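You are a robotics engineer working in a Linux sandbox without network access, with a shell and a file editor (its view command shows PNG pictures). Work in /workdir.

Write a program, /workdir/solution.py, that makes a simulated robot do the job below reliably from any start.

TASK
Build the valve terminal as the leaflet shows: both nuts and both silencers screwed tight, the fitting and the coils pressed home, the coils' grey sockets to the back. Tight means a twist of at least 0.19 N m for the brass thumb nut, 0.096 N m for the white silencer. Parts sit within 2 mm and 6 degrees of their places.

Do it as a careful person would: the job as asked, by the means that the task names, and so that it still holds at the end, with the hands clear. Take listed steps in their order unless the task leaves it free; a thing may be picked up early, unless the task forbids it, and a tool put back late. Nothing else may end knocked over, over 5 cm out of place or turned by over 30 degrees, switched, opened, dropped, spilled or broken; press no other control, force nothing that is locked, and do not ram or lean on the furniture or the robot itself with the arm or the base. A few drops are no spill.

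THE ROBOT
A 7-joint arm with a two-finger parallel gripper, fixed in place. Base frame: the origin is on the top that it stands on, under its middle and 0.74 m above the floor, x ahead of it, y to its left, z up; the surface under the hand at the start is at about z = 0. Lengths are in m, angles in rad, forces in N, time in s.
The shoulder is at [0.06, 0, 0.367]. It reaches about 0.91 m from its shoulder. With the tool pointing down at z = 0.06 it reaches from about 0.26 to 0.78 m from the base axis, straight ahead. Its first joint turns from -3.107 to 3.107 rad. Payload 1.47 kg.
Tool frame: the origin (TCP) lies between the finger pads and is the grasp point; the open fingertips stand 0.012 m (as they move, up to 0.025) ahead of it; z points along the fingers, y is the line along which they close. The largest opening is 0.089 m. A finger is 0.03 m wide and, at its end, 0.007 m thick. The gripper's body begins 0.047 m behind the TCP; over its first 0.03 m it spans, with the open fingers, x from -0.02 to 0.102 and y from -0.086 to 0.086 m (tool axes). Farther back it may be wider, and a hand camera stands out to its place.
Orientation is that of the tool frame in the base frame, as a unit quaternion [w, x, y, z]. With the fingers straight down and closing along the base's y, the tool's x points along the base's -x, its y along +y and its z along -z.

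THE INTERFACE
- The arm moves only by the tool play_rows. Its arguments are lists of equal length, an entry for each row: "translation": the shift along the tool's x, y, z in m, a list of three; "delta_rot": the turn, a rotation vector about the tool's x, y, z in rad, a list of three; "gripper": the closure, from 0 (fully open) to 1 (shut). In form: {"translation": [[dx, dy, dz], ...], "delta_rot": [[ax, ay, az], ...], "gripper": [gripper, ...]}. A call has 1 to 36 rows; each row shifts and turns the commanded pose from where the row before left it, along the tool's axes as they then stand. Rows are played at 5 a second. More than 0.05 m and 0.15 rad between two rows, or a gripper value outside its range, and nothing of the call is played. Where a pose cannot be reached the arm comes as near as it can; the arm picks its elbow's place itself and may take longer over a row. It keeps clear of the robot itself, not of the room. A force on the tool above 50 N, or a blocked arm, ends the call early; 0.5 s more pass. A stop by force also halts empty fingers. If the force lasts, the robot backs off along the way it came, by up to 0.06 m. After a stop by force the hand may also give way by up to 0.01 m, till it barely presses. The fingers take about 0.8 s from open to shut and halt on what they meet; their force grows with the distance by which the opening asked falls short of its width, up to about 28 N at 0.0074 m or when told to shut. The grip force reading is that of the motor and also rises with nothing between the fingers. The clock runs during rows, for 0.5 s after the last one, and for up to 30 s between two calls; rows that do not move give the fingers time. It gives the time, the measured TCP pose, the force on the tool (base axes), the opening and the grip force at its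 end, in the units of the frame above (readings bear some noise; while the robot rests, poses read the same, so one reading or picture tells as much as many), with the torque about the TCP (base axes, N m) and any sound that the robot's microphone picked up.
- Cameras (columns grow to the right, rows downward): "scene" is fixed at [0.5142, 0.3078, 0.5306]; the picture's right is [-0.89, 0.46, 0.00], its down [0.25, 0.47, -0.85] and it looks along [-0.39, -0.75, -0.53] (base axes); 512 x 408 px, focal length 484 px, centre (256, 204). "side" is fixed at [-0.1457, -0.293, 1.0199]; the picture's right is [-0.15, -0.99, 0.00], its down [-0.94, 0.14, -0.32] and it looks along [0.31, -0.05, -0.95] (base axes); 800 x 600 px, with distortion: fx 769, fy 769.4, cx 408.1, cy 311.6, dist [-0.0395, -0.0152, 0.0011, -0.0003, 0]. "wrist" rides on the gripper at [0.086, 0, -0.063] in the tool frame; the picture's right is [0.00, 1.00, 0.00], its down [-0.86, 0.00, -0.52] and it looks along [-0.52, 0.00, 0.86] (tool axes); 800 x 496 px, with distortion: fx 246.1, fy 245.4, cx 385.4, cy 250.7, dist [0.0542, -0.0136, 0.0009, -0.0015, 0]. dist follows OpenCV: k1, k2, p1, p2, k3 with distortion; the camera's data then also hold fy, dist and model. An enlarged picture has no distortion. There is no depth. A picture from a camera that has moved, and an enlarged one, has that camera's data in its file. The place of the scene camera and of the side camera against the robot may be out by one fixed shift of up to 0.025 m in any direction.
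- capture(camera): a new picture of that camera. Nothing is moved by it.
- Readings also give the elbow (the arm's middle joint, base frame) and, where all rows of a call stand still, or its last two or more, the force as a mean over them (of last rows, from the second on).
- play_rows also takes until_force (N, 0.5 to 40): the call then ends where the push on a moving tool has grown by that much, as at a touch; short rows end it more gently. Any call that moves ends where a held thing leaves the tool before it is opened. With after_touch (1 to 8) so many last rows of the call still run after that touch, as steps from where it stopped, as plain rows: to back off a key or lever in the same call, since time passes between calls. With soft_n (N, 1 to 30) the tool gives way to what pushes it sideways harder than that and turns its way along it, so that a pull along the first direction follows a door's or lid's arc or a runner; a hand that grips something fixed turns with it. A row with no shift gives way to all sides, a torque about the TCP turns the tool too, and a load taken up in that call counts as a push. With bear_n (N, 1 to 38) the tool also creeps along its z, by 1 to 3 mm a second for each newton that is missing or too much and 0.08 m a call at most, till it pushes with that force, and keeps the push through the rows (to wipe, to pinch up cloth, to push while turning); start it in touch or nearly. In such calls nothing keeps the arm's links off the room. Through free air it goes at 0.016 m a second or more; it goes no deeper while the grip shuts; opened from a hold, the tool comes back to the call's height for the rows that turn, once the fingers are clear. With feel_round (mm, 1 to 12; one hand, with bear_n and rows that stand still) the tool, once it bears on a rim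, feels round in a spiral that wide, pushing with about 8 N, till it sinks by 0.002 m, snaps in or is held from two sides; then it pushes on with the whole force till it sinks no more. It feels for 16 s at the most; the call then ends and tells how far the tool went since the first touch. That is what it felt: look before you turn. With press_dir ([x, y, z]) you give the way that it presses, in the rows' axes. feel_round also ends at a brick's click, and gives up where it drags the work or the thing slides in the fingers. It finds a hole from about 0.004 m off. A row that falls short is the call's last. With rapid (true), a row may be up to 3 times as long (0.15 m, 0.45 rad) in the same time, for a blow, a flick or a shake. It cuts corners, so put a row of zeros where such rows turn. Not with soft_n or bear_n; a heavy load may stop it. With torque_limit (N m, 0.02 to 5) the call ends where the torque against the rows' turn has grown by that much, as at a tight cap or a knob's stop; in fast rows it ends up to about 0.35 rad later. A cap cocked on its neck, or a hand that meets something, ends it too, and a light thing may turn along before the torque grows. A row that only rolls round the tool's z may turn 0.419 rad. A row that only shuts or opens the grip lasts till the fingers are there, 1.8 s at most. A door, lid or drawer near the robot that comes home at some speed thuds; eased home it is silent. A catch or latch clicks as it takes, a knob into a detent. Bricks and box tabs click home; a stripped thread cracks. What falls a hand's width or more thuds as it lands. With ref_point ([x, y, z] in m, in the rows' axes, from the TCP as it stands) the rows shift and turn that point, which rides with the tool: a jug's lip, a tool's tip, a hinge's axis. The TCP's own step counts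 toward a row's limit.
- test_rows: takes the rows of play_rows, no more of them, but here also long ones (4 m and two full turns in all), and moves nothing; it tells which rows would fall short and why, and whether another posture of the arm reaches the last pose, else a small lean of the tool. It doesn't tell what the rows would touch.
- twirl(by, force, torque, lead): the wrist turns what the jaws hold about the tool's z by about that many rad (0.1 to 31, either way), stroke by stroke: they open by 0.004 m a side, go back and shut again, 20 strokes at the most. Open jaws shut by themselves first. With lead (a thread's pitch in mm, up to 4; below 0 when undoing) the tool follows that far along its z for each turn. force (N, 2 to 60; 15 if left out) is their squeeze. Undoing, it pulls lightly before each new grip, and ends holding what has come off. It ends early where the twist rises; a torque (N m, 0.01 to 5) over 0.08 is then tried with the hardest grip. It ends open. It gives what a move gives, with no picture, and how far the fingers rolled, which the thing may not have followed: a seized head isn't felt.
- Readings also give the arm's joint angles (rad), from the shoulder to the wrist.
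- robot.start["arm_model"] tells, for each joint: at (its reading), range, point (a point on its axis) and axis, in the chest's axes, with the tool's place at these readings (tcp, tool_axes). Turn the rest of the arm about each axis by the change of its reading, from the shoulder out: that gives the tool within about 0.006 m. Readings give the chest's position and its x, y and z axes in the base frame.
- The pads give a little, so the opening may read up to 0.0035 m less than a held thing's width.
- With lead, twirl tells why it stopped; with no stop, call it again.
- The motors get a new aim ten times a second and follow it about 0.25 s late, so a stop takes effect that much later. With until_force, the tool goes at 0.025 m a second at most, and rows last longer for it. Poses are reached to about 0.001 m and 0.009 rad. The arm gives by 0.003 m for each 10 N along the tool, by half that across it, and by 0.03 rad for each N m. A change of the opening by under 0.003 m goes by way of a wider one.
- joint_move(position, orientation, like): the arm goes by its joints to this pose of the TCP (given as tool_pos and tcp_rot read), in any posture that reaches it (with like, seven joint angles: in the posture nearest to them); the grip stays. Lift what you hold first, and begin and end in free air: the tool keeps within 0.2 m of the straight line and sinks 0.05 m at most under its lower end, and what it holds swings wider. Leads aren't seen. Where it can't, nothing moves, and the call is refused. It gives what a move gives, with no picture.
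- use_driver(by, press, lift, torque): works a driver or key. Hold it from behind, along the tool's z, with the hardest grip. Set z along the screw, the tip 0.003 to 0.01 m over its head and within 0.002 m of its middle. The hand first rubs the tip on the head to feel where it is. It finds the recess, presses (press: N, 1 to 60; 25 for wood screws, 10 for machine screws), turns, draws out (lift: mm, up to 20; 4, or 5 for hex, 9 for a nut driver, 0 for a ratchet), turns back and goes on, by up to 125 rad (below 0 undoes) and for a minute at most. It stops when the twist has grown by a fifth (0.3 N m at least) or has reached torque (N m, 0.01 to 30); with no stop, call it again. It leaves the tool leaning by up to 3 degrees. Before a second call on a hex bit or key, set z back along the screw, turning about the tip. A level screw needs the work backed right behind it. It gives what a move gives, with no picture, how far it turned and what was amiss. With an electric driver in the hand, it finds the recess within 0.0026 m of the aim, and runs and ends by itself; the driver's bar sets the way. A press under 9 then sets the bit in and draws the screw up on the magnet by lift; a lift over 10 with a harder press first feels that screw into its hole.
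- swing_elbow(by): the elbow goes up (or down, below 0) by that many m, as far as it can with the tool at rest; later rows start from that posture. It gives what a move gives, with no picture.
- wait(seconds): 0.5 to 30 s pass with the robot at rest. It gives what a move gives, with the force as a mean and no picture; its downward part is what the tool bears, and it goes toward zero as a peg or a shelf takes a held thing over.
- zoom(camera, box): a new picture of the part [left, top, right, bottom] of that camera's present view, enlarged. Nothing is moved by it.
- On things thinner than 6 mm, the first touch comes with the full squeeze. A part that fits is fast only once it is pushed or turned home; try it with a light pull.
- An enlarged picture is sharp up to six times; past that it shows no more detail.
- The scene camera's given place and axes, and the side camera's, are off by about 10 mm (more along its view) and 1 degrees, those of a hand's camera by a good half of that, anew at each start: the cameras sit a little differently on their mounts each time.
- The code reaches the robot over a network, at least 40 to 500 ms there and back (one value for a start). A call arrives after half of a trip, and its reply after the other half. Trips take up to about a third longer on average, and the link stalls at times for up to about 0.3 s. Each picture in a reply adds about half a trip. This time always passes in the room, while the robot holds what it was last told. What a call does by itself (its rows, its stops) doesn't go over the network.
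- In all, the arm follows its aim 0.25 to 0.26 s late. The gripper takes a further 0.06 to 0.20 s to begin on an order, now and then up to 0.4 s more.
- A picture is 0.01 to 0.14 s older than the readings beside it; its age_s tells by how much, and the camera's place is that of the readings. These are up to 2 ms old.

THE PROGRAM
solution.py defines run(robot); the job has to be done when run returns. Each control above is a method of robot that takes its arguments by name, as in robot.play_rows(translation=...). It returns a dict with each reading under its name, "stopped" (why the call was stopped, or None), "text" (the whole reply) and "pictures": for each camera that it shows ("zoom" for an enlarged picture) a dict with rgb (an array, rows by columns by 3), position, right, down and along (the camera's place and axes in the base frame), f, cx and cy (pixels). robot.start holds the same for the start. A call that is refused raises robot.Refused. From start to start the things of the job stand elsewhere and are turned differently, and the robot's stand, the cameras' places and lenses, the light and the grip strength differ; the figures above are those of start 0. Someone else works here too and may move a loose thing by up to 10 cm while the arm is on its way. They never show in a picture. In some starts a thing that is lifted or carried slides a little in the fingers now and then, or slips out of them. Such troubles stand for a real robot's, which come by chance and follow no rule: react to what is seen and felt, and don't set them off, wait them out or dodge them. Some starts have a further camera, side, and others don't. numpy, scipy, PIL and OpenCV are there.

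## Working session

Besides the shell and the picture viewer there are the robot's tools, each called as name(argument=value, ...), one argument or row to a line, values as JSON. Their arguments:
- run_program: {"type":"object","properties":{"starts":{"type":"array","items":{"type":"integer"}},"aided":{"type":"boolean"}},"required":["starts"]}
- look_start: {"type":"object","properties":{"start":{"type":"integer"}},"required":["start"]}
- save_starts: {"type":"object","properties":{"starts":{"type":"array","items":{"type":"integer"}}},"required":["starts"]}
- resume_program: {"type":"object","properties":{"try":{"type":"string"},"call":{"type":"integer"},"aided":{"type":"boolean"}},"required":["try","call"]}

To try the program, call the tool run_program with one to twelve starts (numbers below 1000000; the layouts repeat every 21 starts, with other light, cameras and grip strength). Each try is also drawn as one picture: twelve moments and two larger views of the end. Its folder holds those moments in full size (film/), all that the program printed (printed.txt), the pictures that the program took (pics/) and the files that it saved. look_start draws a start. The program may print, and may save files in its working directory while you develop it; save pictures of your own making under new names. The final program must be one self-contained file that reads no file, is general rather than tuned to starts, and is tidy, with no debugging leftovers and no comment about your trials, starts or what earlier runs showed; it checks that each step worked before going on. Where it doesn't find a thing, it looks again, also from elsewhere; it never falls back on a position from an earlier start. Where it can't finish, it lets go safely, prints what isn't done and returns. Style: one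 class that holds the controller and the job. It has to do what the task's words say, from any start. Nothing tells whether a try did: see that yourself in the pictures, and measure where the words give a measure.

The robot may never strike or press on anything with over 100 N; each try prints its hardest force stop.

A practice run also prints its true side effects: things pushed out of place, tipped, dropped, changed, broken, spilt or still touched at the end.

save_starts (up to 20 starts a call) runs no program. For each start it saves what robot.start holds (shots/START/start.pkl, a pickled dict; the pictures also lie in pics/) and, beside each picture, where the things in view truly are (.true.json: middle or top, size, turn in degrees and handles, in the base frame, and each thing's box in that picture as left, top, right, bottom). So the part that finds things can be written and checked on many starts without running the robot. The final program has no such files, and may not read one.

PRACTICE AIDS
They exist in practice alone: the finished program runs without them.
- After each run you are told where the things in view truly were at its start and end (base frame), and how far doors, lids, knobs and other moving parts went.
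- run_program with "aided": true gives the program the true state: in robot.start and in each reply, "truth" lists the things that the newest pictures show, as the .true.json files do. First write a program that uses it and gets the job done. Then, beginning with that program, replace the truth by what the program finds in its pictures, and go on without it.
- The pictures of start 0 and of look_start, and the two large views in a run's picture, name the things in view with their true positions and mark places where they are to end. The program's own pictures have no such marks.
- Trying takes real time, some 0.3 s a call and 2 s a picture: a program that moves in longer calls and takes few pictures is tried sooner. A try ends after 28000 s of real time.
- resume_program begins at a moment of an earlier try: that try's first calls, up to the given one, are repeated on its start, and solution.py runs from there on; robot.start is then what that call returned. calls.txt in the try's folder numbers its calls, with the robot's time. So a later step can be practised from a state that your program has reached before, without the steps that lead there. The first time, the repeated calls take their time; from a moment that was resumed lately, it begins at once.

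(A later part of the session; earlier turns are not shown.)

```bash
cd /workdir && cat dev/src/50_world.py
```

```text
    # What is where

    def parts(self, name):
        return [part for part in self.loose + self.mounted if part.name == name]

    def missing(self, name):
        return KINDS[name].count - len(self.parts(name)) - bool(self.held and self.held.name == name)

    def things(self, *but):
        return [thing for thing in [self.manifold, self.stand] + self.loose + self.mounted
                if not any(thing is other for other in but)]

    def forget(self, part):
        self.loose = [other for other in self.loose if other is not part]
        self.last_seen[part.name] = [part.pose[:2, 3]]

    def survey(self):
        """Looks over the whole table, and then closer wherever a missing part might be."""
        spots = [(-375, -140), (-375, 140), (-125, 140), (-125, -140), (125, -140), (125, 140), (375, 140), (375, -140)]
        views = [self.overlook(moved(self.manifold.pose, (*spot, 0))[:2], 660, CRUISE + 60) for spot in spots]
        self.hunches, visited = [], []
        self.take_in([view for view in views if view], sure=1.4)
        while len(visited) < 12 and any(map(self.missing, PARTS)):
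            spots = [part.pose[:2, 3] for _, part in sorted(self.hunches, key=lambda hunch: -hunch[0])
                     if self.missing(part.name) and self.has_room(part)] + self.unexplained()
            spots = [spot for spot in spots if all(norm(spot - other) > 50 for other in visited)]
            if not spots:
                break
            visited.append(spots[0])
            self.look_over(spots[0], 300, 220)

    def look_over(self, spot, width, height):
        view = self.overlook(spot, width, height)
        if view:
            self.take_in([view])

    def unexplained(self):
        """The small patches on the table that belong to nothing known."""
        clutter = cv2.morphologyEx(np.uint8(self.clutter), cv2.MORPH_OPEN, disc(2))
        _, _, sizes, middles = cv2.connectedComponentsWithStats(clutter)
        return [moved(inv(self.chart), (*middle, 0))[:2] for middle, area in zip(middles, sizes[:, 4])
                if 40 < area < 12000 and (np.abs(middle - CHART_ORIGIN) < (560, 330)).all()]

    def take_in(self, views, sure=1.2):
        """Brings the list of loose parts and the chart of the table up to date with these views."""
        plans = [plan_view(view, self.chart, self.grey, self.table) for view in views]
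        for plan in plans:
            self.note('view', view=plan.source)
            explain(plan, self.things(), [])
        for part in self.loose:
            if plans and not self.still_there(part, plans):
                self.forget(part)
        self.search(plans, FURNITURE, 1)
        if len(plans) > 1:
            self.search(plans, PARTS, sure)
        self.search(plans, PARTS, sure, tumbled=True)
        free, shown = np.zeros((2, *self.clutter.shape), bool)
        for plan in plans:
            explain(plan, self.things(), [])
            shown[plan.window] |= plan.valid & ~plan.known
            free[plan.window] |= (plan.ground > 76) & ~plan.known
            self.clutter[plan.window][plan.known & plan.valid] = False
        self.clutter[shown] = ~free[shown]

    def still_there(self, part, plans):
        corners = moved(part.pose, corners_of(part.solids))
        plan = min(plans, key=lambda plan: obliqueness(plan, corners))
        if obliqueness(plan, corners) > .8 or covered(corners, plan.pose[:3, 3], self.things(part)).mean() > .3:
            return True
        score, part.pose = likeness(plan, part, 4)
        self.note('still', part.name, score) if score < .6 else None
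        return score > .5

    def floor_at(self, spot):
        """The height of what a part would lie on at this spot."""
        tops = [0]
        for thing in [self.manifold] + self.parts('rest') + self.parts('holder') + self.mounted:
            if (np.abs(moved(inv(thing.pose), spot))[:2] < thing.solids[0].corners.max(0)[:2]).all():
                tops.append(thing.pose[2, 3] + (DECK if thing is self.manifold else top_of(thing.solids)))
        return max(tops)

    def search(self, plans, names, least, tumbled=False):
        """Looks by their colours for those parts that are missing."""
        names, guesses = [name for name in names if self.missing(name)], []
        for plan in plans if names else []:
            explain(plan, self.things(), self.things())
            for name in names:
                colour, size, mark, reach = KINDS[name].mark
                for pixel in seeds(plan, colour, size):
                    spot = onto_plane(plan, [pixel], mark[2])[0]
                    settled = any(merit > 1.5 and norm((moved(part.pose, mark) - spot)[:2]) < reach
                                  for merit, part in guesses if part.name == name)
                    if not settled and obliqueness(plan, spot + lattice((-15, 15), (-15, 15), [0])) < .85:
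                        guesses += self.guess(plan, name, pixel, self.floor_at(spot), tumbled, reach)
        for merit, part in sorted(guesses, key=lambda guess: -guess[0]):
            if self.missing(part.name) and self.has_room(part):
                if merit > least:
                    self.loose.append(part)
                    self.note('found', part.name, merit, part.pose[:3, 3], part.pose[2, 2])
                elif merit > .9 and part.name in PARTS:
                    self.hunches.append((merit, part))

    def has_room(self, part):
        """Whether a part could lie there without being inside something else."""
        peers = [other for other in self.loose if (other.name in FURNITURE) == (part.name in FURNITURE)]
        return not (any(engulfs(thing, part, 0) for thing in [self.manifold] + self.mounted)
                    or any(engulfs(other, part, 5) or engulfs(part, other, 5) for other in peers))

    def guess(self, plan, name, pixel, floor, tumbled, reach):
        """Each way that a part could lie or lean at this pixel, with its merit by colours and edges."""
        kind, guesses = KINDS[name], []
        for tumble in (UPRIGHT, *kind.tumbles) if tumbled else [UPRIGHT]:
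            score, pose = match(plan, name, pixel, floor, tumble, reach)
            if score > .48 and obliqueness(plan, moved(pose, corners_of(kind.solids))) < 1:
                part = Record(name=name, solids=kind.solids, pose=pose)
                starts = leanings(part, .35) if tumbled and score > .55 else [part]
                part.pose, support = best_of(fit(start, [plan.source], self.things(), freedom_of(name, start.pose))
                                             for start in starts)
                score = max(score, likeness(plan, part, 1)[0]) if tumbled else score
                self.note('guess', name, tumble, part.pose[:3, 3], part.pose[2, 2], score, support)
                guesses.append((score + support - .1 * (part.pose[2, 2] < .99), part))
        return guesses

    def find(self, name):
        """A loose part of this sort, freshly seen from above, and that view. One that is missing is sought first."""
        search = self.seek(name)
        for _ in range(60):
            if self.missing(name) > 0:
                found = next(search, False)
                if found is False:
                    break
            else:
                part = min((part for part in self.loose if part.name == name), key=self.distance_from_manifold)
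                view = self.inspect(part)
                found = view and (part, view)
            if found:
                return found
        raise LookupError(f'a {name} was not found')

    def seek(self, name):
        """Looks for a missing part in one place after another, first where it was last.

        Yields after each look: the part and a view of it if it has been made out from all sides, or else None.
        """
        lasts = self.last_seen.get(name, [self.manifold.pose[:2, 3]])

        def nearest_first(spots, within=np.inf):
            return sorted((spot for spot in spots if norm(spot - lasts[-1]) < within),
                          key=lambda spot: norm(spot - lasts[-1]))[:6]

        halves = [moved(self.manifold.pose, (x, 0, 0))[:2] for x in (-65, 65)]
        for spot in lasts:
            yield self.look_over(spot, 480, 320)
        for spot in nearest_first(halves, 220):
            yield self.make_out(name, spot, 100, 1.1)
        for spot in nearest_first(self.unexplained(), 250):
            yield self.look_over(spot, 300, 220)
        yield self.survey()
        for x in (-400, 400):
            yield self.look_over(moved(self.manifold.pose, (x, 340, 0))[:2], 560, CRUISE)
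        for spot in nearest_first(self.unexplained()):
            yield self.make_out(name, spot, 60, 1)
        for spot in nearest_first(halves + [thing.pose[:2, 3] for thing in self.loose if thing.name in FURNITURE]):
            yield self.make_out(name, spot, 110, .8 - .015 * self.tries)

    def distance_from_manifold(self, part):
        middle = moved(inv(self.manifold.pose) @ part.pose, middle_of(part.solids))
        return norm(np.maximum(np.abs(middle[:2]) - (140, 34), 0))

    def inspect(self, part):
        """Looks at a part from close above and refines its pose; forgets it if it is not what lies there."""
        spot = moved(part.pose, middle_of(part.solids))[:2]
        view = self.overlook(spot, 260 + .8 * KINDS[part.name].length, 200)
        if view is None:
            raise RuntimeError(f'the {part.name} could not be viewed')
        self.take_in([view])
        if not any(part is other for other in self.loose):
            return None
        part.pose, support = best_of(fit(start, [view], self.things(part), freedom_of(part.name, part.pose))
                                     for start in slid_along(part))
        self.note('inspect', part.name, part.pose[:3, 3], support, view=view, pose=part.pose, name=part.name)
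        plain = part.pose[2, 2] > .998 and self.distance_from_manifold(part) > 15
        if plain and support > (.6 if abs(part.pose[2, 3]) < 2 else .8):
            return view
        part.pose, sure = self.pose_from_all_sides(part.name, view, spot, 45, part)
        if sure > .85 - .015 * self.tries:
            return view
        self.forget(part)
        return None

    def make_out(self, name, spot, radius, least):
        """A part near this spot that may lie any way, and a view of it from above; None unless it is that sure."""
        view = self.overlook(spot, 170 + 2 * radius + KINDS[name].length, 200)
        pose, sure = self.pose_from_all_sides(name, view, spot, radius) if view else (None, 0)
        part = Record(name=name, solids=KINDS[name].solids, pose=pose)
        if sure < least or not self.has_room(part):
            return None
        self.loose.append(part)
        return part, view

    def pose_from_all_sides(self, name, view, spot, radius, *rivals):
        """Adds three views to one from above. Gives the best pose of a part near the spot and how sure it is."""
        views = [view]
        for turn in (1.9, 0, -1.9):
            bearing = azimuth_of(spot) + turn + .04 * self.tries
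            if self.hover_over(moved(level(*spot, 0, bearing), (-85, 0, 0))[:2], 200, turn):
                views.append(self.look(np.r_[spot, DECK], 170 + 2 * radius + KINDS[name].length))
        things = [thing for thing in self.things(*rivals)
                  if thing is self.manifold or norm(thing.pose[:2, 3] - spot) < radius + 200]
        plans = [plan_view(view, self.chart, self.grey, self.table) for view in views]
        for plan in plans:
            plan.layers = evidence(plan, things)
        poses = [*islice(likely_poses(name, plans, spot, radius, things, self.chance), 8)]
        pose, _, sure = best_of(result for pose in poses + [rival.pose for rival in rivals]
                                for result in weighed(name, pose, plans, things))
        lowest = min(moved(pose, corners_of(KINDS[name].solids)), key=lambda corner: corner[2])
        afloat = min(lowest[2], lowest[2] - self.floor_at(lowest), key=abs)
        if abs(afloat) < (2 if pose[2, 2] > .998 else 3):
            sight = unit(lowest - view.pose[:3, 3])
            pose = frame(-afloat * sight / sight[2]) @ pose
        for k, one in enumerate(views): self.note('side', view=one, pose=pose, name=name)
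        self.note('LOCATE', name, moved(pose, middle_of(KINDS[name].solids)), np.degrees(np.arccos(min(pose[2, 2], 1))), sure, afloat, len(views), radius, spot=spot, radius=radius, pose=pose, name=name, count=len(views), rivals=[rival.pose for rival in rivals], truth=self.reading.get('truth'))
        return pose, sure
```

```bash
cd /workdir && cat dev/src/40_job.py
```

```text
FULL_OPENING = 88.7
CRUISE = 345
TALLEST_PART = 60
STROKE = 2.8
SHOVE = 30


def cramped(joints):
    """Whether the upper arm leans back toward the robot's own mast, where it has no room."""
    return -1.68 < joints[0] < -.7 and joints[1] < -.55


class ValveTerminalJob:
    """Controls the arm and does the job. A step that fails raises RuntimeError and is then tried anew."""

    def __init__(self, robot):
        self.robot = robot
        self.reading = robot.start
        self.bias = np.zeros(6)
        self.aim = self.tool()
        self.opening, self.snapped = FULL_OPENING, False
        model, chest = robot.start['arm_model'], np.array(robot.start['chest position'])
        self.joint_zero, self.joint_range = np.array(model['at']), np.array(model['range'])
        self.joint_points, self.joint_axes = (model['point'] + chest) * 1000, unit(np.array(model['axis']))
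        self.tool_zero = frame((model['tcp'] + chest) * 1000, turn_of(np.array(model['tool_axes']).T))
        self.lens = robot.start['pictures']['wrist']
        self.mount = inv(self.aim) @ self.camera_of(self.lens)
        self.mount_error = np.eye(4)
        self.stand, self.chance = body(STAND, np.eye(4)), np.random.default_rng(0)
        self.manifold = self.chart = self.grey = self.table = None
        self.clutter, self.shadow_size = np.ones(CHART_SIZE[::-1], bool), 110
        self.loose, self.mounted, self.held = [], [], None
        self.last_seen, self.hunches, self.failed_grasps, self.tries = {}, [], [], 0

    # Readings and kinematics

    def call(self, control, **arguments):
        self.reading = {**self.reading, 'stopped': None, **getattr(self.robot, control)(**arguments)}
        self.snapped |= 'heard: snap' in self.reading['text']
        self.note('>', control, self.tool()[:3, 3], self.reading['ft_force'], self.gap(), self.reading['stopped'], [l for l in self.reading['text'].split('\n') if 'heard' in l], brief='heard' not in self.reading['text'])
        return self.reading

    def tool(self):
        """The tool's pose as read, corrected by how the camera last saw itself."""
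        turn = Rotation.from_quat(np.roll(self.reading['tcp_rot'], -1)).as_rotvec()
        position = np.array(self.reading['tool_pos']) * 1000
        return nudged(frame(position, turn), self.bias, position)

    def joints(self):
        return np.array(self.reading['joint angles'])

    def gap(self):
        return self.reading['finger_gap'] * 1000

    def touching(self):
        return norm(self.reading['ft_force']) > 6

    def forward(self, joints):
        """The tool's pose, and a point and the axis of each joint."""
        chain, points, axes = np.eye(4), [], []
        for point, axis, angle in zip(self.joint_points, self.joint_axes, joints - self.joint_zero):
            points.append(moved(chain, point))
            axes.append(chain[:3, :3] @ axis)
            link = frame(turn=axis * angle)
            link[:3, 3] = point - link[:3, :3] @ point
            chain = chain @ link
        return chain @ self.tool_zero, np.array(points), np.array(axes)

    def posture(self, pose, like=None, margin=.08, slack=.003):
        """Joint angles for a pose, near the given ones or with the elbow upright; None if it is out of reach."""
        azimuth = azimuth_of(pose[:3, 3])
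        joints = np.array([azimuth, .2, 0, 1.9, 0, 1, wrap(azimuth - yaw_of(pose))]) if like is None else like
        low, high = self.joint_range.T + [[margin], [-margin]]
        ease = np.array([1, 1, .3, 1, .6, 1, 1])
        for _ in range(25):
            now, points, axes = self.forward(joints)
            error = np.r_[(pose[:3, 3] - now[:3, 3]) / 1000, turn_of(pose @ inv(now))]
            if norm(error) < 2e-4:
                break
            slopes = np.r_[np.cross(axes, now[:3, 3] - points).T / 1000, axes.T] * ease
            step = ease * (slopes.T @ np.linalg.solve(slopes @ slopes.T + 1e-4 * np.eye(6), error))
            joints = joints + step * min(1, .4 / np.abs(step).max())
            joints = np.r_[np.clip(joints, low, high)[:6], wrap(joints[6])]
        return joints if norm(error) < slack and low[6] <= joints[6] <= high[6] else None

    # Moves

    def play(self, shifts, turns, **options):
        closure = float(np.clip(1 - self.opening / FULL_OPENING, 0, 1))
        return self.call('play_rows', translation=shifts, delta_rot=turns, gripper=[closure] * len(shifts), **options)

    def stay(self, rows, **options):
        return self.play([[0, 0, 0]] * rows, [[0, 0, 0]] * rows, **options)

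    def open_to(self, opening):
        self.opening = min(opening, FULL_OPENING)
        self.stay(3)

    def glide(self, place, step=40, **options):
        """Takes the tool to a place in a straight line; tells whether it got there without a stop."""
        shift = place - self.aim[:3, 3]
        count = int(np.clip(np.ceil(norm(shift) / step), 1, 36))
        row = self.aim[:3, :3].T @ shift / count / 1000
        stopped = self.play([row.tolist()] * count, [[0, 0, 0]] * count, **options)['stopped']
        if stopped:
            shift = unit(shift) * (unit(shift) @ (self.tool() - self.aim)[:3, 3])
        self.aim = frame(shift) @ self.aim
        self.check_hold()
        return not stopped

    def rise(self, by, **options):
        return self.glide(self.aim[:3, 3] + by * UP, **options)

    def jump(self, pose, joints):
        """Goes by the joints; tells whether it got there."""
        asked = nudged(pose, -self.bias, pose[:3, 3])
        orientation = np.roll(Rotation.from_matrix(asked[:3, :3]).as_quat(), 1)
        try:
            reply = self.call('joint_move', position=(asked[:3, 3] / 1000).tolist(),
                              orientation=orientation.tolist(), like=joints.tolist())
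        except self.robot.Refused as refusal:
            self.note('refused', pose[:3, 3], joints, str(refusal)[:150])
            return False
        self.aim = self.tool() if reply['stopped'] else pose
        self.check_hold()
        if reply['stopped']:
            raise RuntimeError('the arm was stopped on its way')
        return True

    def settle(self, pose, within=.3):
        """Goes to a pose close by, and aims past it for as long as the joints stick short of it."""
        aim = pose
        for _ in range(5):
            if not self.jump(aim, self.joints()):
                raise RuntimeError('a pose was out of reach')
            miss = np.r_[(pose - self.tool())[:3, 3], turn_of(pose @ inv(self.tool()))]
            self.note('miss', miss[:3], miss[3:] * 1e3, brief=True)
            if norm(miss * (1, 1, .3, 20, 20, 50)) < within or self.touching():
                break
            aim = nudged(aim, .8 * miss * (np.abs(miss) > (.1, .1, .2, .002, .002, .002)), aim[:3, 3])

    def check_hold(self):
        """Notices when the held part is gone; it then lies somewhere along the last move."""
        if self.held and self.gap() < self.held.gap - 4:
            held, self.held = self.held, None
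            way = self.tool()[:2, 3] - held.spot
            self.last_seen[held.name] = np.linspace(held.spot, held.spot + way, 1 + round(norm(way) / 150))
            self.open_to(held.gap + 4)
            raise RuntimeError(f'the {held.name} slipped out of the fingers')
        if self.held:
            self.held.spot = self.tool()[:2, 3]

    # Room for the arm

    def relief(self, *but):
        """The heights over the chart, as a function of the margin by which everything is widened.

        What the camera could not name counts as a tall part, and as a leaflet's slope toward the back.
        The chart's rim is taken for a wall.
        """
        clutter = large_patches(cv2.morphologyEx(np.uint8(self.clutter), cv2.MORPH_OPEN, disc(3)), self.shadow_size)
        heights = clutter * np.float32(TALLEST_PART)
        back = np.s_[CHART_ORIGIN[1] + 150:]
        depth = np.cumsum(clutter[back], axis=0, dtype=np.float32)
        leaflet = large_patches(clutter[back], 12000) | (depth > 70)
        np.copyto(heights[back], np.minimum(4 + 2.1 * depth, 272), where=leaflet)
        heights[CHART_ORIGIN[1] + 450:] = heights[:, CHART_ORIGIN[0] + 585:] = 2000
        for thing in self.things(*but):
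            for solid in thing.solids:
                corners = moved(self.chart @ thing.pose, solid.corners)
                outline = cv2.convexHull(np.round(corners[:, :2]).astype(np.int32))
                left, top, width, height = cv2.boundingRect(outline)
                patch = heights[max(top, 0):max(top + height, 0), max(left, 0):max(left + width, 0)]
                if patch.size:
                    drawn = cv2.fillConvexPoly(np.zeros_like(patch), outline - np.maximum((left, top), 0),
                                               float(corners[:, 2].max() + 1.5))
                    np.maximum(patch, drawn, out=patch)
        return lru_cache(maxsize=None)(
            lambda margin: cv2.dilate(heights, disc(margin) if margin < 5 else np.ones((2 * margin + 1,) * 2)))

    def charted(self, layer, points):
        columns, rows = np.clip(moved(self.chart, points)[:, :2] + .5, 0, np.array(CHART_SIZE) - 1).astype(int).T
        return layer[rows, columns]

    def depth_in(self, heights, points):
        """How far the deepest of these points lies under the relief."""
        return (self.charted(heights, points) - points[:, 2]).max()

    def arm_points(self, joints):
        """The tool's pose, and points on the underside of the forearm and the wrist."""
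        pose, points, _ = self.forward(joints)
        spine = np.r_[np.linspace(points[3], points[5], 9)[2:], np.linspace(points[6], moved(pose, (0, 0, -190)), 3)]
        ball = unit(lattice((-1, 0, 1), (-1, 0, 1), (-1, 0))) * 52
        points = (spine[:, None] + ball).reshape(-1, 3)
        return pose, points[norm(points[:, :2] - SHOULDER, axis=1) > 95]

    def shortfall(self, relief, joints, gap):
        """How much higher the arm and its load must be to pass over everything, also over a part put there unseen."""
        pose, arm = self.arm_points(joints)
        carried = [finger_points(round(gap))[::5], PALM_POINTS]
        if self.held:
            carried.append(moved(self.held.grip, skin(self.held.solids, 10)))
        points = np.r_[arm, moved(pose, np.concatenate(carried))]
        unseen = TALLEST_PART * (2 if not self.held and any(map(self.missing, PARTS)) else 1)
        return max(self.depth_in(relief(15), points), unseen - points[:, 2].min()) + 14

    def reachable(self, relief, pose, gap):
        """Whether the arm can come straight down to this pose."""
        flange = moved(pose, (0, 0, -150))
        if norm(flange[:2] - SHOULDER) < 165 + 12 * abs(wrap(yaw_of(pose) - azimuth_of(flange))):
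            return False
        joints = self.posture(pose)
        if joints is None or self.depth_in(relief(15), self.arm_points(joints)[1]) > 0:
            return False
        for height in (90, 145, 200, 330):
            joints = self.posture(raised(pose, max(0, height - pose[2, 3])), joints)
            if joints is None or (height != 200 and cramped(joints)):
                return False
            if height >= 200 and self.shortfall(relief, joints, gap) < 0:
                return True
        return False

    def route(self, relief, pose, swing):
        """The lowest clear way to above a pose: the rise at the start and the joints to pass, or None.

        With swing, the way leads round the shoulder at that radius.
        """
        height = min(self.aim[2, 3], pose[2, 3])
        while height < 480:
            start, goal = (raised(end, max(0, height - end[2, 3])) for end in (self.aim, pose))
            stops = [self.posture(start, self.joints(), -.1, slack=.05), self.posture(goal, margin=.04)]
            if any(joints is None for joints in stops):
                return None
            if swing:
                stops[1:1] = [self.posture(hand_frame((*from_shoulder(swing, joints[0]), max(height, 200)), joints[0]))
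                              for joints in stops]
                if any(joints is None for joints in stops):
                    return None
            legs = [np.linspace(one, other, 2 + int(np.abs((other - one) * (30, 30, 10, 20, 8, 8, 5)).max()))
                    for one, other in zip(stops, stops[1:])]
            if any(cramped(joints) for leg in legs for joints in (leg[-1:] if cramped(leg[0]) else leg)):
                return None
            need = max(self.shortfall(relief, joints, self.gap()) for joints in np.concatenate(legs))
            if need < 0:
                passes = [np.linspace(one, other, 2 + int(np.abs((other - one) * (1, 1, 0, 1, 1.5, 1.5, 0)).max()))[1:]
                          for one, other in zip(stops, stops[1:])]
                return start[2, 3] - self.aim[2, 3], np.concatenate(passes), goal
            height += need + 4
        return None

    def travel(self, pose):
        """Goes up and across to above a pose, as low as is clear; tells whether it got there."""
        relief = self.relief()
        for swing in (0, 330, 280, 215):
            route = self.route(relief, pose, swing)
            if route:
                rise, passes, goal = route
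                if rise > .5 and not self.rise(rise):
                    raise RuntimeError('the hand could not rise')
                poses = [self.forward(joints)[0] for joints in passes[:-1]] + [goal]
                if all(map(self.jump, poses, passes)):
                    return True
        self.note('no route', pose[:3, 3], self.joints(), self.aim[:3, 3])
        return False

    def lower_to(self, pose):
        if self.aim[2, 3] > pose[2, 3] + 1 and not self.glide(pose[:3, 3], step=4, until_force=6):
            raise RuntimeError('the hand met something on its way down')

    # Looking

    @staticmethod
    def camera_of(picture):
        axes = np.array([picture['right'], picture['down'], picture['along']]).T
        return frame(np.array(picture['position']) * 1000, turn_of(axes))

    def look(self, point, width):
        """An enlarged wrist picture about that many mm wide around the point."""
        local = moved(inv(self.tool() @ self.mount @ self.mount_error), point)
        lens, size = self.lens, np.array(self.lens['rgb'].shape[1::-1])
        matrix = np.array([[lens['f'], 0, lens['cx']], [0, lens.get('fy', lens['f']), lens['cy']], [0, 0, 1]])
        middle = cv2.projectPoints(local[None], np.zeros(3), np.zeros(3), matrix,
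                                   np.array(lens.get('dist', np.zeros(5)), float))[0].ravel()
        half = size * np.clip(lens['f'] * width / max(local[2], 1) / size[0], 1 / 6, .9) / 2
        middle = np.clip(middle, half + 1, size - half - 1)
        picture = self.call('zoom', camera='wrist', box=np.r_[middle - half, middle + half].tolist())['pictures']['zoom']
        given, read = self.camera_of(picture), self.tool()
        hand = given @ inv(self.mount)
        if self.manifold:
            self.bias += np.r_[(hand - read)[:3, 3], turn_of(hand @ inv(read))]
            self.aim = hand @ inv(read) @ self.aim
        return Record(rgb=picture['rgb'], size=np.array(picture['rgb'].shape[1::-1]),
                      focal=picture['f'], centre=np.array([picture['cx'], picture['cy']]),
                      smooth=np.log(cv2.GaussianBlur(picture['rgb'].astype(np.float32), (0, 0), 1) + 20),
                      given=given, pose=given @ self.mount_error, hand=hand, read=read,
                      fingers=body(finger_solids(round(self.gap())), hand))

    def look_at(self, thing):
        corners = moved(thing.pose, corners_of(thing.solids))
        return self.look(corners.mean(0), 170 + 1.5 * norm(np.ptp(corners, axis=0)))

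    def camera_over(self, spot, height, turn):
        return hand_frame((*spot, height), azimuth_of(spot) + turn, .26) @ frame(-self.mount[:3, 3])

    def hover_over(self, spot, lowest, first_turn=0):
        """Takes the camera as straight above a spot, and as near to the given height, as is clear."""
        relief, refusals = self.relief(), 0
        toward = unit(self.manifold.pose[:2, 3] - spot)
        for pull, height, turn in product((0, 40, 80, 130, 200), np.arange(lowest, 440, 50),
                                          first_turn + np.array([0, 1.2, -1.2, 2.3, -2.3])):
            pose = self.camera_over(spot + pull * toward, height, turn)
            joints = self.posture(pose) if norm(pose[:2, 3] - SHOULDER) > 215 else None
            if joints is not None and not cramped(joints) and self.shortfall(relief, joints, self.gap()) < 0:
                if self.travel(pose):
                    self.lower_to(pose)
                    return True
                refusals += 1
                if refusals > 3:
                    break
        return False

    def overlook(self, spot, width, lowest, first_turn=0):
        return self.look(np.r_[spot, 10], width) if self.hover_over(spot, lowest, first_turn) else None

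    def locate_manifold(self):
        """Looks for the manifold from well above everything, first near and straight ahead."""
        self.rise(max(0, CRUISE + 40 - self.aim[2, 3]))
        for radius, azimuth in product((420, 330, 540), (-.3, .35, -.95, 0, -.6, .8, -1.4)):
            spot = from_shoulder(radius, azimuth)
            view = self.glance(spot, 520)
            rough = find_manifold(view) if view else None
            if rough is not None and self.calibrate(rough):
                return
        raise RuntimeError('the manifold was not found')

    def glance(self, spot, width):
        pose = self.camera_over(from_shoulder(max(norm(spot - SHOULDER), 455), azimuth_of(spot)), CRUISE + 90, 0)
        joints = self.posture(pose)
        return self.look(np.r_[spot, 0], width) if joints is not None and self.jump(pose, joints) else None

    def calibrate(self, rough):
        """Views the manifold from all round, which gives its pose, its grey and the camera's true mount."""
        view = self.glance(rough[:2, 3], 400)
        rough = find_manifold(view) if view else None
        if rough is None:
            return False
        table = np.median(hues(view.rgb[::8, ::8]).reshape(-1, 3), 0)
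        sightings = []
        for turn, place in ((-2.5, (-50, 0, 190)), (-1.25, (50, -15, 135)), (0, (0, 15, 200)),
                            (1.25, (-50, -15, 135)), (2.5, (50, 0, 150))):
            place = moved(level(*rough[:2, 3], 0, yaw_of(rough)), place)
            pose = hand_frame(place, azimuth_of(place) + turn) @ frame((-25, 0, 0))
            joints = self.posture(pose)
            if joints is None or not self.jump(pose, joints):
                continue
            view = self.look(moved(rough, (0, 0, DECK)), 330)
            seen = find_manifold(view)
            if seen is not None:
                seen, support = fit(body(MANIFOLD, seen), [view], [], (5, 5, 5, .02, .02, .03))
                self.note('cal', turn, seen[:3, 3], support, view=view, pose=seen)
                deck = project(view, moved(seen, lattice(np.arange(-110, 110, 4), np.arange(-28, 28, 4), [DECK])))
                sightings.append(Record(pose=seen, edges=trace(view, body(MANIFOLD, seen), [], .6),
                                        grey=np.median(hues(sample(view.rgb, deck[None]))[0], 0)))
        sightings = max(([one for one in sightings if norm(turn_of(inv(one.pose) @ other.pose)) < .2]
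                         for other in sightings), key=len, default=[])
        if len(sightings) >= 3:
            first = sightings[0].pose
            mount_error, pose, scatter = adjust_mount(sightings, level(*first[:2, 3], 0, yaw_of(first)))
            self.note('mount', mount_error[:3, 3], turn_of(mount_error) * 1e3, pose[:2, 3], yaw_of(pose), scatter)
            if scatter < .4:
                self.mount = given_mount([one.edges.view for one in sightings])
                self.note('given', self.mount[:3, 3], turn_of(self.mount) * 1e3)
                self.mount_error, self.manifold = mount_error, body(MANIFOLD + MANIFOLD_TRIM, pose)
                self.chart = level(*CHART_ORIGIN) @ inv(pose)
                self.grey, self.table = np.median([one.grey for one in sightings], 0), table
                return True
        self.rise(CRUISE - self.aim[2, 3])
        return False
```

```bash
cd /workdir && cat dev/src/60_work.py
```

```text
    # Planning

    def hand_fits(self, fingers_relief, palm_relief, hand, width, room, margin):
        """Whether the hand has room at this pose, both open and shut on a part."""
        return (self.depth_in(palm_relief(6), moved(hand, PALM_POINTS)) < -3
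                and all(self.depth_in(fingers_relief(margin), moved(hand, finger_points(round(gap)))) < -.4
                        for gap in (width + 2 * room, width)))

    def seating(self, relief, name, at, grip, width, strict=False):
        """The best seat pose for a part held like this and the room that the fingers have to open there, or None.

        Planning is strict, so that the grip may come out a little different.
        """
        kind, options = KINDS[name], []
        early = 3.5 if kind.snaps or kind.torque else min(kind.entered - kind.seated + .5, 6.3)
        for yaw in np.arange(0, 2 * np.pi - .01, kind.period or np.pi / 8):
            seat = level(*at, kind.seated, yaw)
            hand = raised(self.manifold.pose @ seat @ inv(grip), early + 1.5 * (not strict))
            twist = abs(wrap(yaw_of(hand) - azimuth_of(hand[:3, 3])))
            options += [(cost + twist, seat, hand, room, margin) for cost, room, margin in LEEWAYS[:3 - strict]]
        for _, seat, hand, room, margin in sorted(options, key=lambda option: option[0]):
            if self.hand_fits(relief, relief, hand, width, room, margin) and self.reachable(relief, hand, width):
                return seat, room
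        return None

    def plan(self, part, at=None, *ignored):
        """The best grasp of a part, or None. It serves to seat the part, or else to set it down elsewhere.

        A part is set down as few quarter turns from upright as can be, so a toppled one comes up step by step.
        """
        kind, around, whole = KINDS[part.name], self.relief(part, *ignored), self.relief(*ignored)
        if at and not any(self.seating(around, part.name, at, inv(grasp.hand), grasp.hold.width, strict=True)
                          for _, grasp in grasps(Record(name=part.name, pose=np.eye(4)))
                          if grasp.hand[2, 2] < -.999):
            return None
        options, beyond = [], set()
        for cost, grasp in grasps(part):
            grasp.grip = gripped(part, grasp.hand, grasp.hold)
            lean = abs(np.degrees(np.arctan2(grasp.grip[0, 2], -grasp.grip[2, 2])))
            uses = [(False, quarters) for quarters in range(3) if abs(lean - 90 * quarters) < 62]
            if grasp.hold.axis == 2:
                uses = [(False, END_TO_END)]
            if at and part.pose[2, 2] > .998 and not grasp.roll and not (kind.torque and (grasp.side or lean > 2.5)):
                uses.append((True, -1))
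            cost += 6 * sum(norm(grasp.hand[:3, :3] - hand[:3, :3]) < .7 and norm(grasp.hand - hand) < 20
                            for hand in self.failed_grasps)
            options += [(cost + extra + 10 * quarters + 2 * max(quarters, 0), grasp, to_seat, quarters, room, margin)
                        for to_seat, quarters in uses for extra, room, margin in LEEWAYS]
        for cost, grasp, to_seat, quarters, room, margin in sorted(options, key=lambda option: option[0]):
            bearing, width = grasp.hand[:3, :3].tobytes(), grasp.hold.width
            lowest = raised(grasp.hand, 1.5 * (grasp.hold.bite < .9))
            if bearing in beyond or not self.hand_fits(around, whole, lowest, width, room, margin):
                continue
            drop = sag(rested(part.solids, grasp.grip, quarters), round(width))
            if not to_seat and drop > (8 if quarters or part.name == 'plate' else -.6):
                continue
            if not self.reachable(whole, grasp.hand, width + 2 * room):
                beyond.add(bearing)
            elif not to_seat or self.seating(around, part.name, at, grasp.grip, width, strict=True):
                self.note('plan', part.name, cost, quarters, 'pitch', np.degrees(np.arcsin(grasp.hand[2, 0])), 'roll', grasp.roll, 'side', grasp.side, 'room', room, 'width', width)
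                return Record(to_seat=to_seat, quarters=max(quarters, 0), room=room, **vars(grasp))
        return None

    def resting_hand(self):
        """The hand's pose that rests what it holds on the origin, or has it as low as the fingers allow."""
        hand = rested(self.held.solids, self.held.grip, self.held.quarters)
        return raised(hand, max(0, *(sag(hand, round(self.held.hold.width + room)) for room in (0, 14))))

    def free_spots(self):
        """Poses of the hand for setting what it holds down on open table, first where it can be taken up well."""
        relief, held, resting = self.relief(), self.held, self.resting_hand()
        space = cv2.distanceTransform(np.uint8(relief(1) == 0), cv2.DIST_L2, 3)
        size, options = np.ptp(corners_of(held.solids), axis=0)[:2].max() / 2, []
        for x, y in lattice(np.arange(-400, 401, 25), np.arange(-275, 151, 25)):
            spot = moved(self.manifold.pose, (x, y, 0))
            room = space[CHART_ORIGIN[1] + y, CHART_ORIGIN[0] + x] - size
            if room > 15:
                cost = (max(0, abs(norm(spot[:2] - SHOULDER) - 440) - 70) + 2 * max(0, 60 - room)
                        + .15 * np.hypot(x, y) + .15 * norm(spot[:2] - self.aim[:2, 3]))
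                options += [(cost + 25 * abs(turn), level(*spot, azimuth_of(spot) + turn) @ resting)
                            for turn in (0, .8, -.8, 1.6, -1.6)]
        width, poorer = held.hold.width, []
        for _, hand in sorted(options, key=lambda option: option[0])[:600]:
            if self.hand_fits(relief, relief, raised(hand, 1.5), width, 7, 3) and self.reachable(relief, hand, width):
                then = held.quarters and self.plan(Record(name=held.name, solids=held.solids, pose=hand @ held.grip))
                if not held.quarters or (then and then.quarters < held.quarters) or len(poorer) > 20:
                    yield hand
                else:
                    poorer.append(hand)
        yield from poorer

    # Handling

    def pick(self, part, grasp, overview):
        """Looks again from just above the part, shuts the fingers on it and notes how it sits in them."""
        hold, kind = grasp.hold, KINDS[part.name]
        self.failed_grasps.append(grasp.hand)
        top = moved(part.pose, corners_of(part.solids))[:, 2].max()
        self.open_to(hold.width + 2 * grasp.room)
        hover = raised(grasp.hand, top + 5 + sag(grasp.hand, round(self.opening)))
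        if not self.travel(hover):
            raise RuntimeError(f'the {part.name} could not be reached that way')
        self.lower_to(hover)
        point = moved(part.pose, hold.point)
        view = self.look_at(part)
        pose, support = fit(part, [overview, view], self.things(part), freedom_of(part.name, part.pose, 1))
        self.note('near', part.name, (pose - part.pose)[:3, 3], support, view=view, pose=pose, name=part.name)
        if support < .3:
            raise RuntimeError(f'the {part.name} is not where it was')
        spin = turn_of(pose @ inv(part.pose))[2] if kind.period or pose[2, 2] ** 2 < .9 else 0
        hand = nudged(grasp.hand, np.r_[moved(pose, hold.point) - point, 0, 0, spin], point)
        part.pose = pose
        self.settle(raised(hand, hover[2, 3] - hand[2, 3]), .15 * grasp.room)
        self.lower_to(raised(hand, 1.5))
        self.settle(hand, .45 if kind.torque and grasp.to_seat else .9)
        if hold.bite < .9:
            self.open_to(hold.width + 5)
            self.rise(-5, step=.4, until_force=2)
        self.open_to(hold.width - 10)
        self.stay(3)
        if not -4 < self.gap() - hold.width < 2:
            self.open_to(hold.width + 2 * grasp.room)
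            raise RuntimeError(f'the fingers did not shut properly on the {part.name}')
        self.forget(part)
        self.held = Record(name=part.name, solids=part.solids, grip=gripped(part, self.tool(), hold), hold=hold,
                           gap=self.gap(), quarters=grasp.quarters, spot=point[:2])
        self.note('held', part.name, self.held.grip[:3, 3], 'gap', self.gap())
        self.failed_grasps.pop()

    def follow_slip(self):
        """Looks at the held part and updates the grip if it has slid. Gives the view and how well it shows the grip."""
        held = self.held
        view = self.look_at(body(held.solids, self.tool() @ held.grip))

        def fitted(drop, lean, **options):
            start = nudged(held.grip, np.r_[-drop * view.hand[2, :3], 0, lean, 0], moved(held.grip, held.hold.point))
            pose, support = fit(body(held.solids, view.hand @ start), [view], self.things(),
                                (.5, .1, 2, .002, .04, .002), view.hand[:3, :3], crosswise=True, **options)
            return inv(view.hand) @ pose, support - .4 * abs(turn_of(inv(view.hand @ held.grip) @ pose)).max()

        _, steady = fitted(0, 0, reaches=(.8, .6))
        self.note('steady', steady, view=view, pose=view.hand @ held.grip, name=held.name)
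        if steady < .55:
            leans = 0, .15, -.15, .3, -.3, .45, -.45
            grip, support = best_of(fitted(*slip) for slip in product((0, 3, 6, 9, 13), leans))
            self.note('slid?', (grip - held.grip)[:3, 3], turn_of(grip @ inv(held.grip)) * 57.3, support, view=view, pose=view.hand @ grip, name=held.name)
            if support > steady + .15:
                self.note('SLIP')
                held.grip = grip
        return view, steady

    def release(self, room):
        held, self.held = self.held, None
        self.last_seen[held.name] = [held.spot]
        self.open_to(held.hold.width + 2 * room)
        self.stay(2)

    def set_down(self):
        """Puts what the hand holds on a free spot."""
        held = self.held
        if not any(self.travel(raised(hand, 15)) for hand in islice(self.free_spots(), 0, 40, 1 + self.tries)):
            raise RuntimeError('no free spot could be reached')
        self.follow_slip()
        hand = level(0, 0, 0, yaw_of(self.aim)) @ self.resting_hand()
        hand[:2, 3] = self.aim[:2, 3]
        self.settle(raised(hand, self.aim[2, 3] - hand[2, 3]), 2)
        if self.glide(hand[:3, 3] + 5 * UP, step=4, until_force=4):
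            self.rise(-9, step=1, until_force=2.5)
        pose = self.tool() @ held.grip
        self.note('set down', held.name, pose[:3, 3], pose[2, 2])
        self.release(7)
        if abs(self.aim[2, 1]) > .5:
            self.glide(self.aim[:3, 3] - 30 * self.aim[:3, 2] * (1, 1, 0), step=2, until_force=5)
        pose = raised(pose, -moved(pose, corners_of(held.solids))[:, 2].min())
        self.loose.append(Record(name=held.name, solids=held.solids, pose=pose))

    def shoves(self, part):
        """Poses from which the shut fingers can push a part toward more room, each with its direction, best first."""
        around, whole = self.relief(part), self.relief()
        points = moved(part.pose, skin(broad(part.solids), 6))
        middle, low, high = points.mean(0), points[:, 2].min(), points[:, 2].max()
        space = np.minimum(cv2.distanceTransform(np.uint8(around(1) < low + 4), cv2.DIST_L2, 3), 35)
        options = []
        for angle in np.arange(24) * np.pi / 12:
            way = level(0, 0, 0, angle)[:3, 0]
            ahead = points + SHOVE * way
            snag = sum(max(0, self.depth_in(around(1), points + far * way)) for far in np.linspace(6, SHOVE, 4))
            cost = (snag / 4 - self.charted(space, ahead).mean()
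                    + .1 * abs(norm(ahead.mean(0)[:2] - SHOULDER) - 440) + 6 * self.chance.random())
            options += [(cost + abs(side) / 4 + abs(pitch) * 8 + 2 * rank + (turn % 2 == 0), angle, side, z, turn, pitch)
                        for side, (rank, z), turn, pitch in product((0, 8, -8, 16, -16), enumerate(
                            (min(low + 5, middle[2] - 1), middle[2], high - 4)), range(4), (0, .45, -.45))]
        for _, angle, side, z, turn, pitch in sorted(options)[:2500]:
            course = level(*middle[:2], z, angle)
            starts = (hand_frame(moved(course, (-back, side, 0)), angle + turn * np.pi / 2, pitch)
                      @ frame((0, 0, -tip_ahead(0))) for back in range(12, 105, 4))
            start = next((hand for hand in starts if self.hand_fits(whole, whole, hand, 0, 0, 2)), None)
            if start is not None and all(norm(start - hand) > 6 for hand in self.failed_grasps):
                hands = [frame(far * course[:3, 0]) @ start for far in np.linspace(0, SHOVE + 4, 6)]
                met = depth_inside(np.concatenate([moved(hand, finger_points(0)) for hand in hands[1:4]]), [part])
                if (met.max() > min(2.5, (high - low) / 4)
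                        and all(self.hand_fits(around, around, hand, 0, 0, 1) for hand in hands)
                        and self.reachable(whole, start, 0) and self.posture(hands[-1]) is not None):
                    yield start, hands[-1][:3, 3]

    def shove(self, part):
        """Pushes a part that cannot be gripped where it lies."""
        for start, end in islice(self.shoves(part), 3):
            self.open_to(0)
            if self.travel(start):
                self.note('SHOVE', part.name, start[:3, 3], end, yaw_of(start), start[2, 0])
                self.failed_grasps.append(start)
                self.lower_to(raised(start, 45))
                self.settle(raised(start, min(45, self.aim[2, 3] - start[2, 3])), .8)
                self.lower_to(start)
                self.glide(end, step=2.5, until_force=8)
                self.glide(self.aim[:3, 3] + 3 * unit(start[:3, 3] - end))
                self.forget(part)
                return

    def move_aside(self, part):
        view = self.inspect(part)
        grasp = self.plan(part) if view else None
        if grasp:
            self.pick(part, grasp, view)
            self.set_down()
        elif view:
            self.shove(part)

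    def fetch(self, name, at):
        """Takes a part in a grip that suits its seat, setting it down between and moving others aside if need be.

        If there is no way although every part is accounted for, larger unnamed patches are taken for shadows.
        """
        for _ in range(7):
            part, view = self.find(name)
            others = [other for other in self.loose if other is not part and other.name not in FURNITURE]
            blocker = next((other for other in others
                            if self.distance_from_manifold(other) == 0 and other.pose[2, 3] > 20), None)
            grasp = None if blocker else self.plan(part, at)
            if grasp:
                self.pick(part, grasp, view)
                if grasp.to_seat:
                    return
                self.set_down()
                continue
            near = [other for other in others
                    if norm((other.pose - part.pose)[:2, 3]) < 130 or self.distance_from_manifold(other) < 50]
            blocker = blocker or next((other for other in near if self.plan(part, at, other)), None)
            if blocker:
                self.move_aside(blocker)
            elif not self.plan(part):
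                self.shove(part)
            else:
                break
        self.survey()
        if not any(map(self.missing, PARTS)):
            self.shadow_size = min(3 * self.shadow_size, 3000)
        raise RuntimeError(f'no way was found to take the {name}')
```

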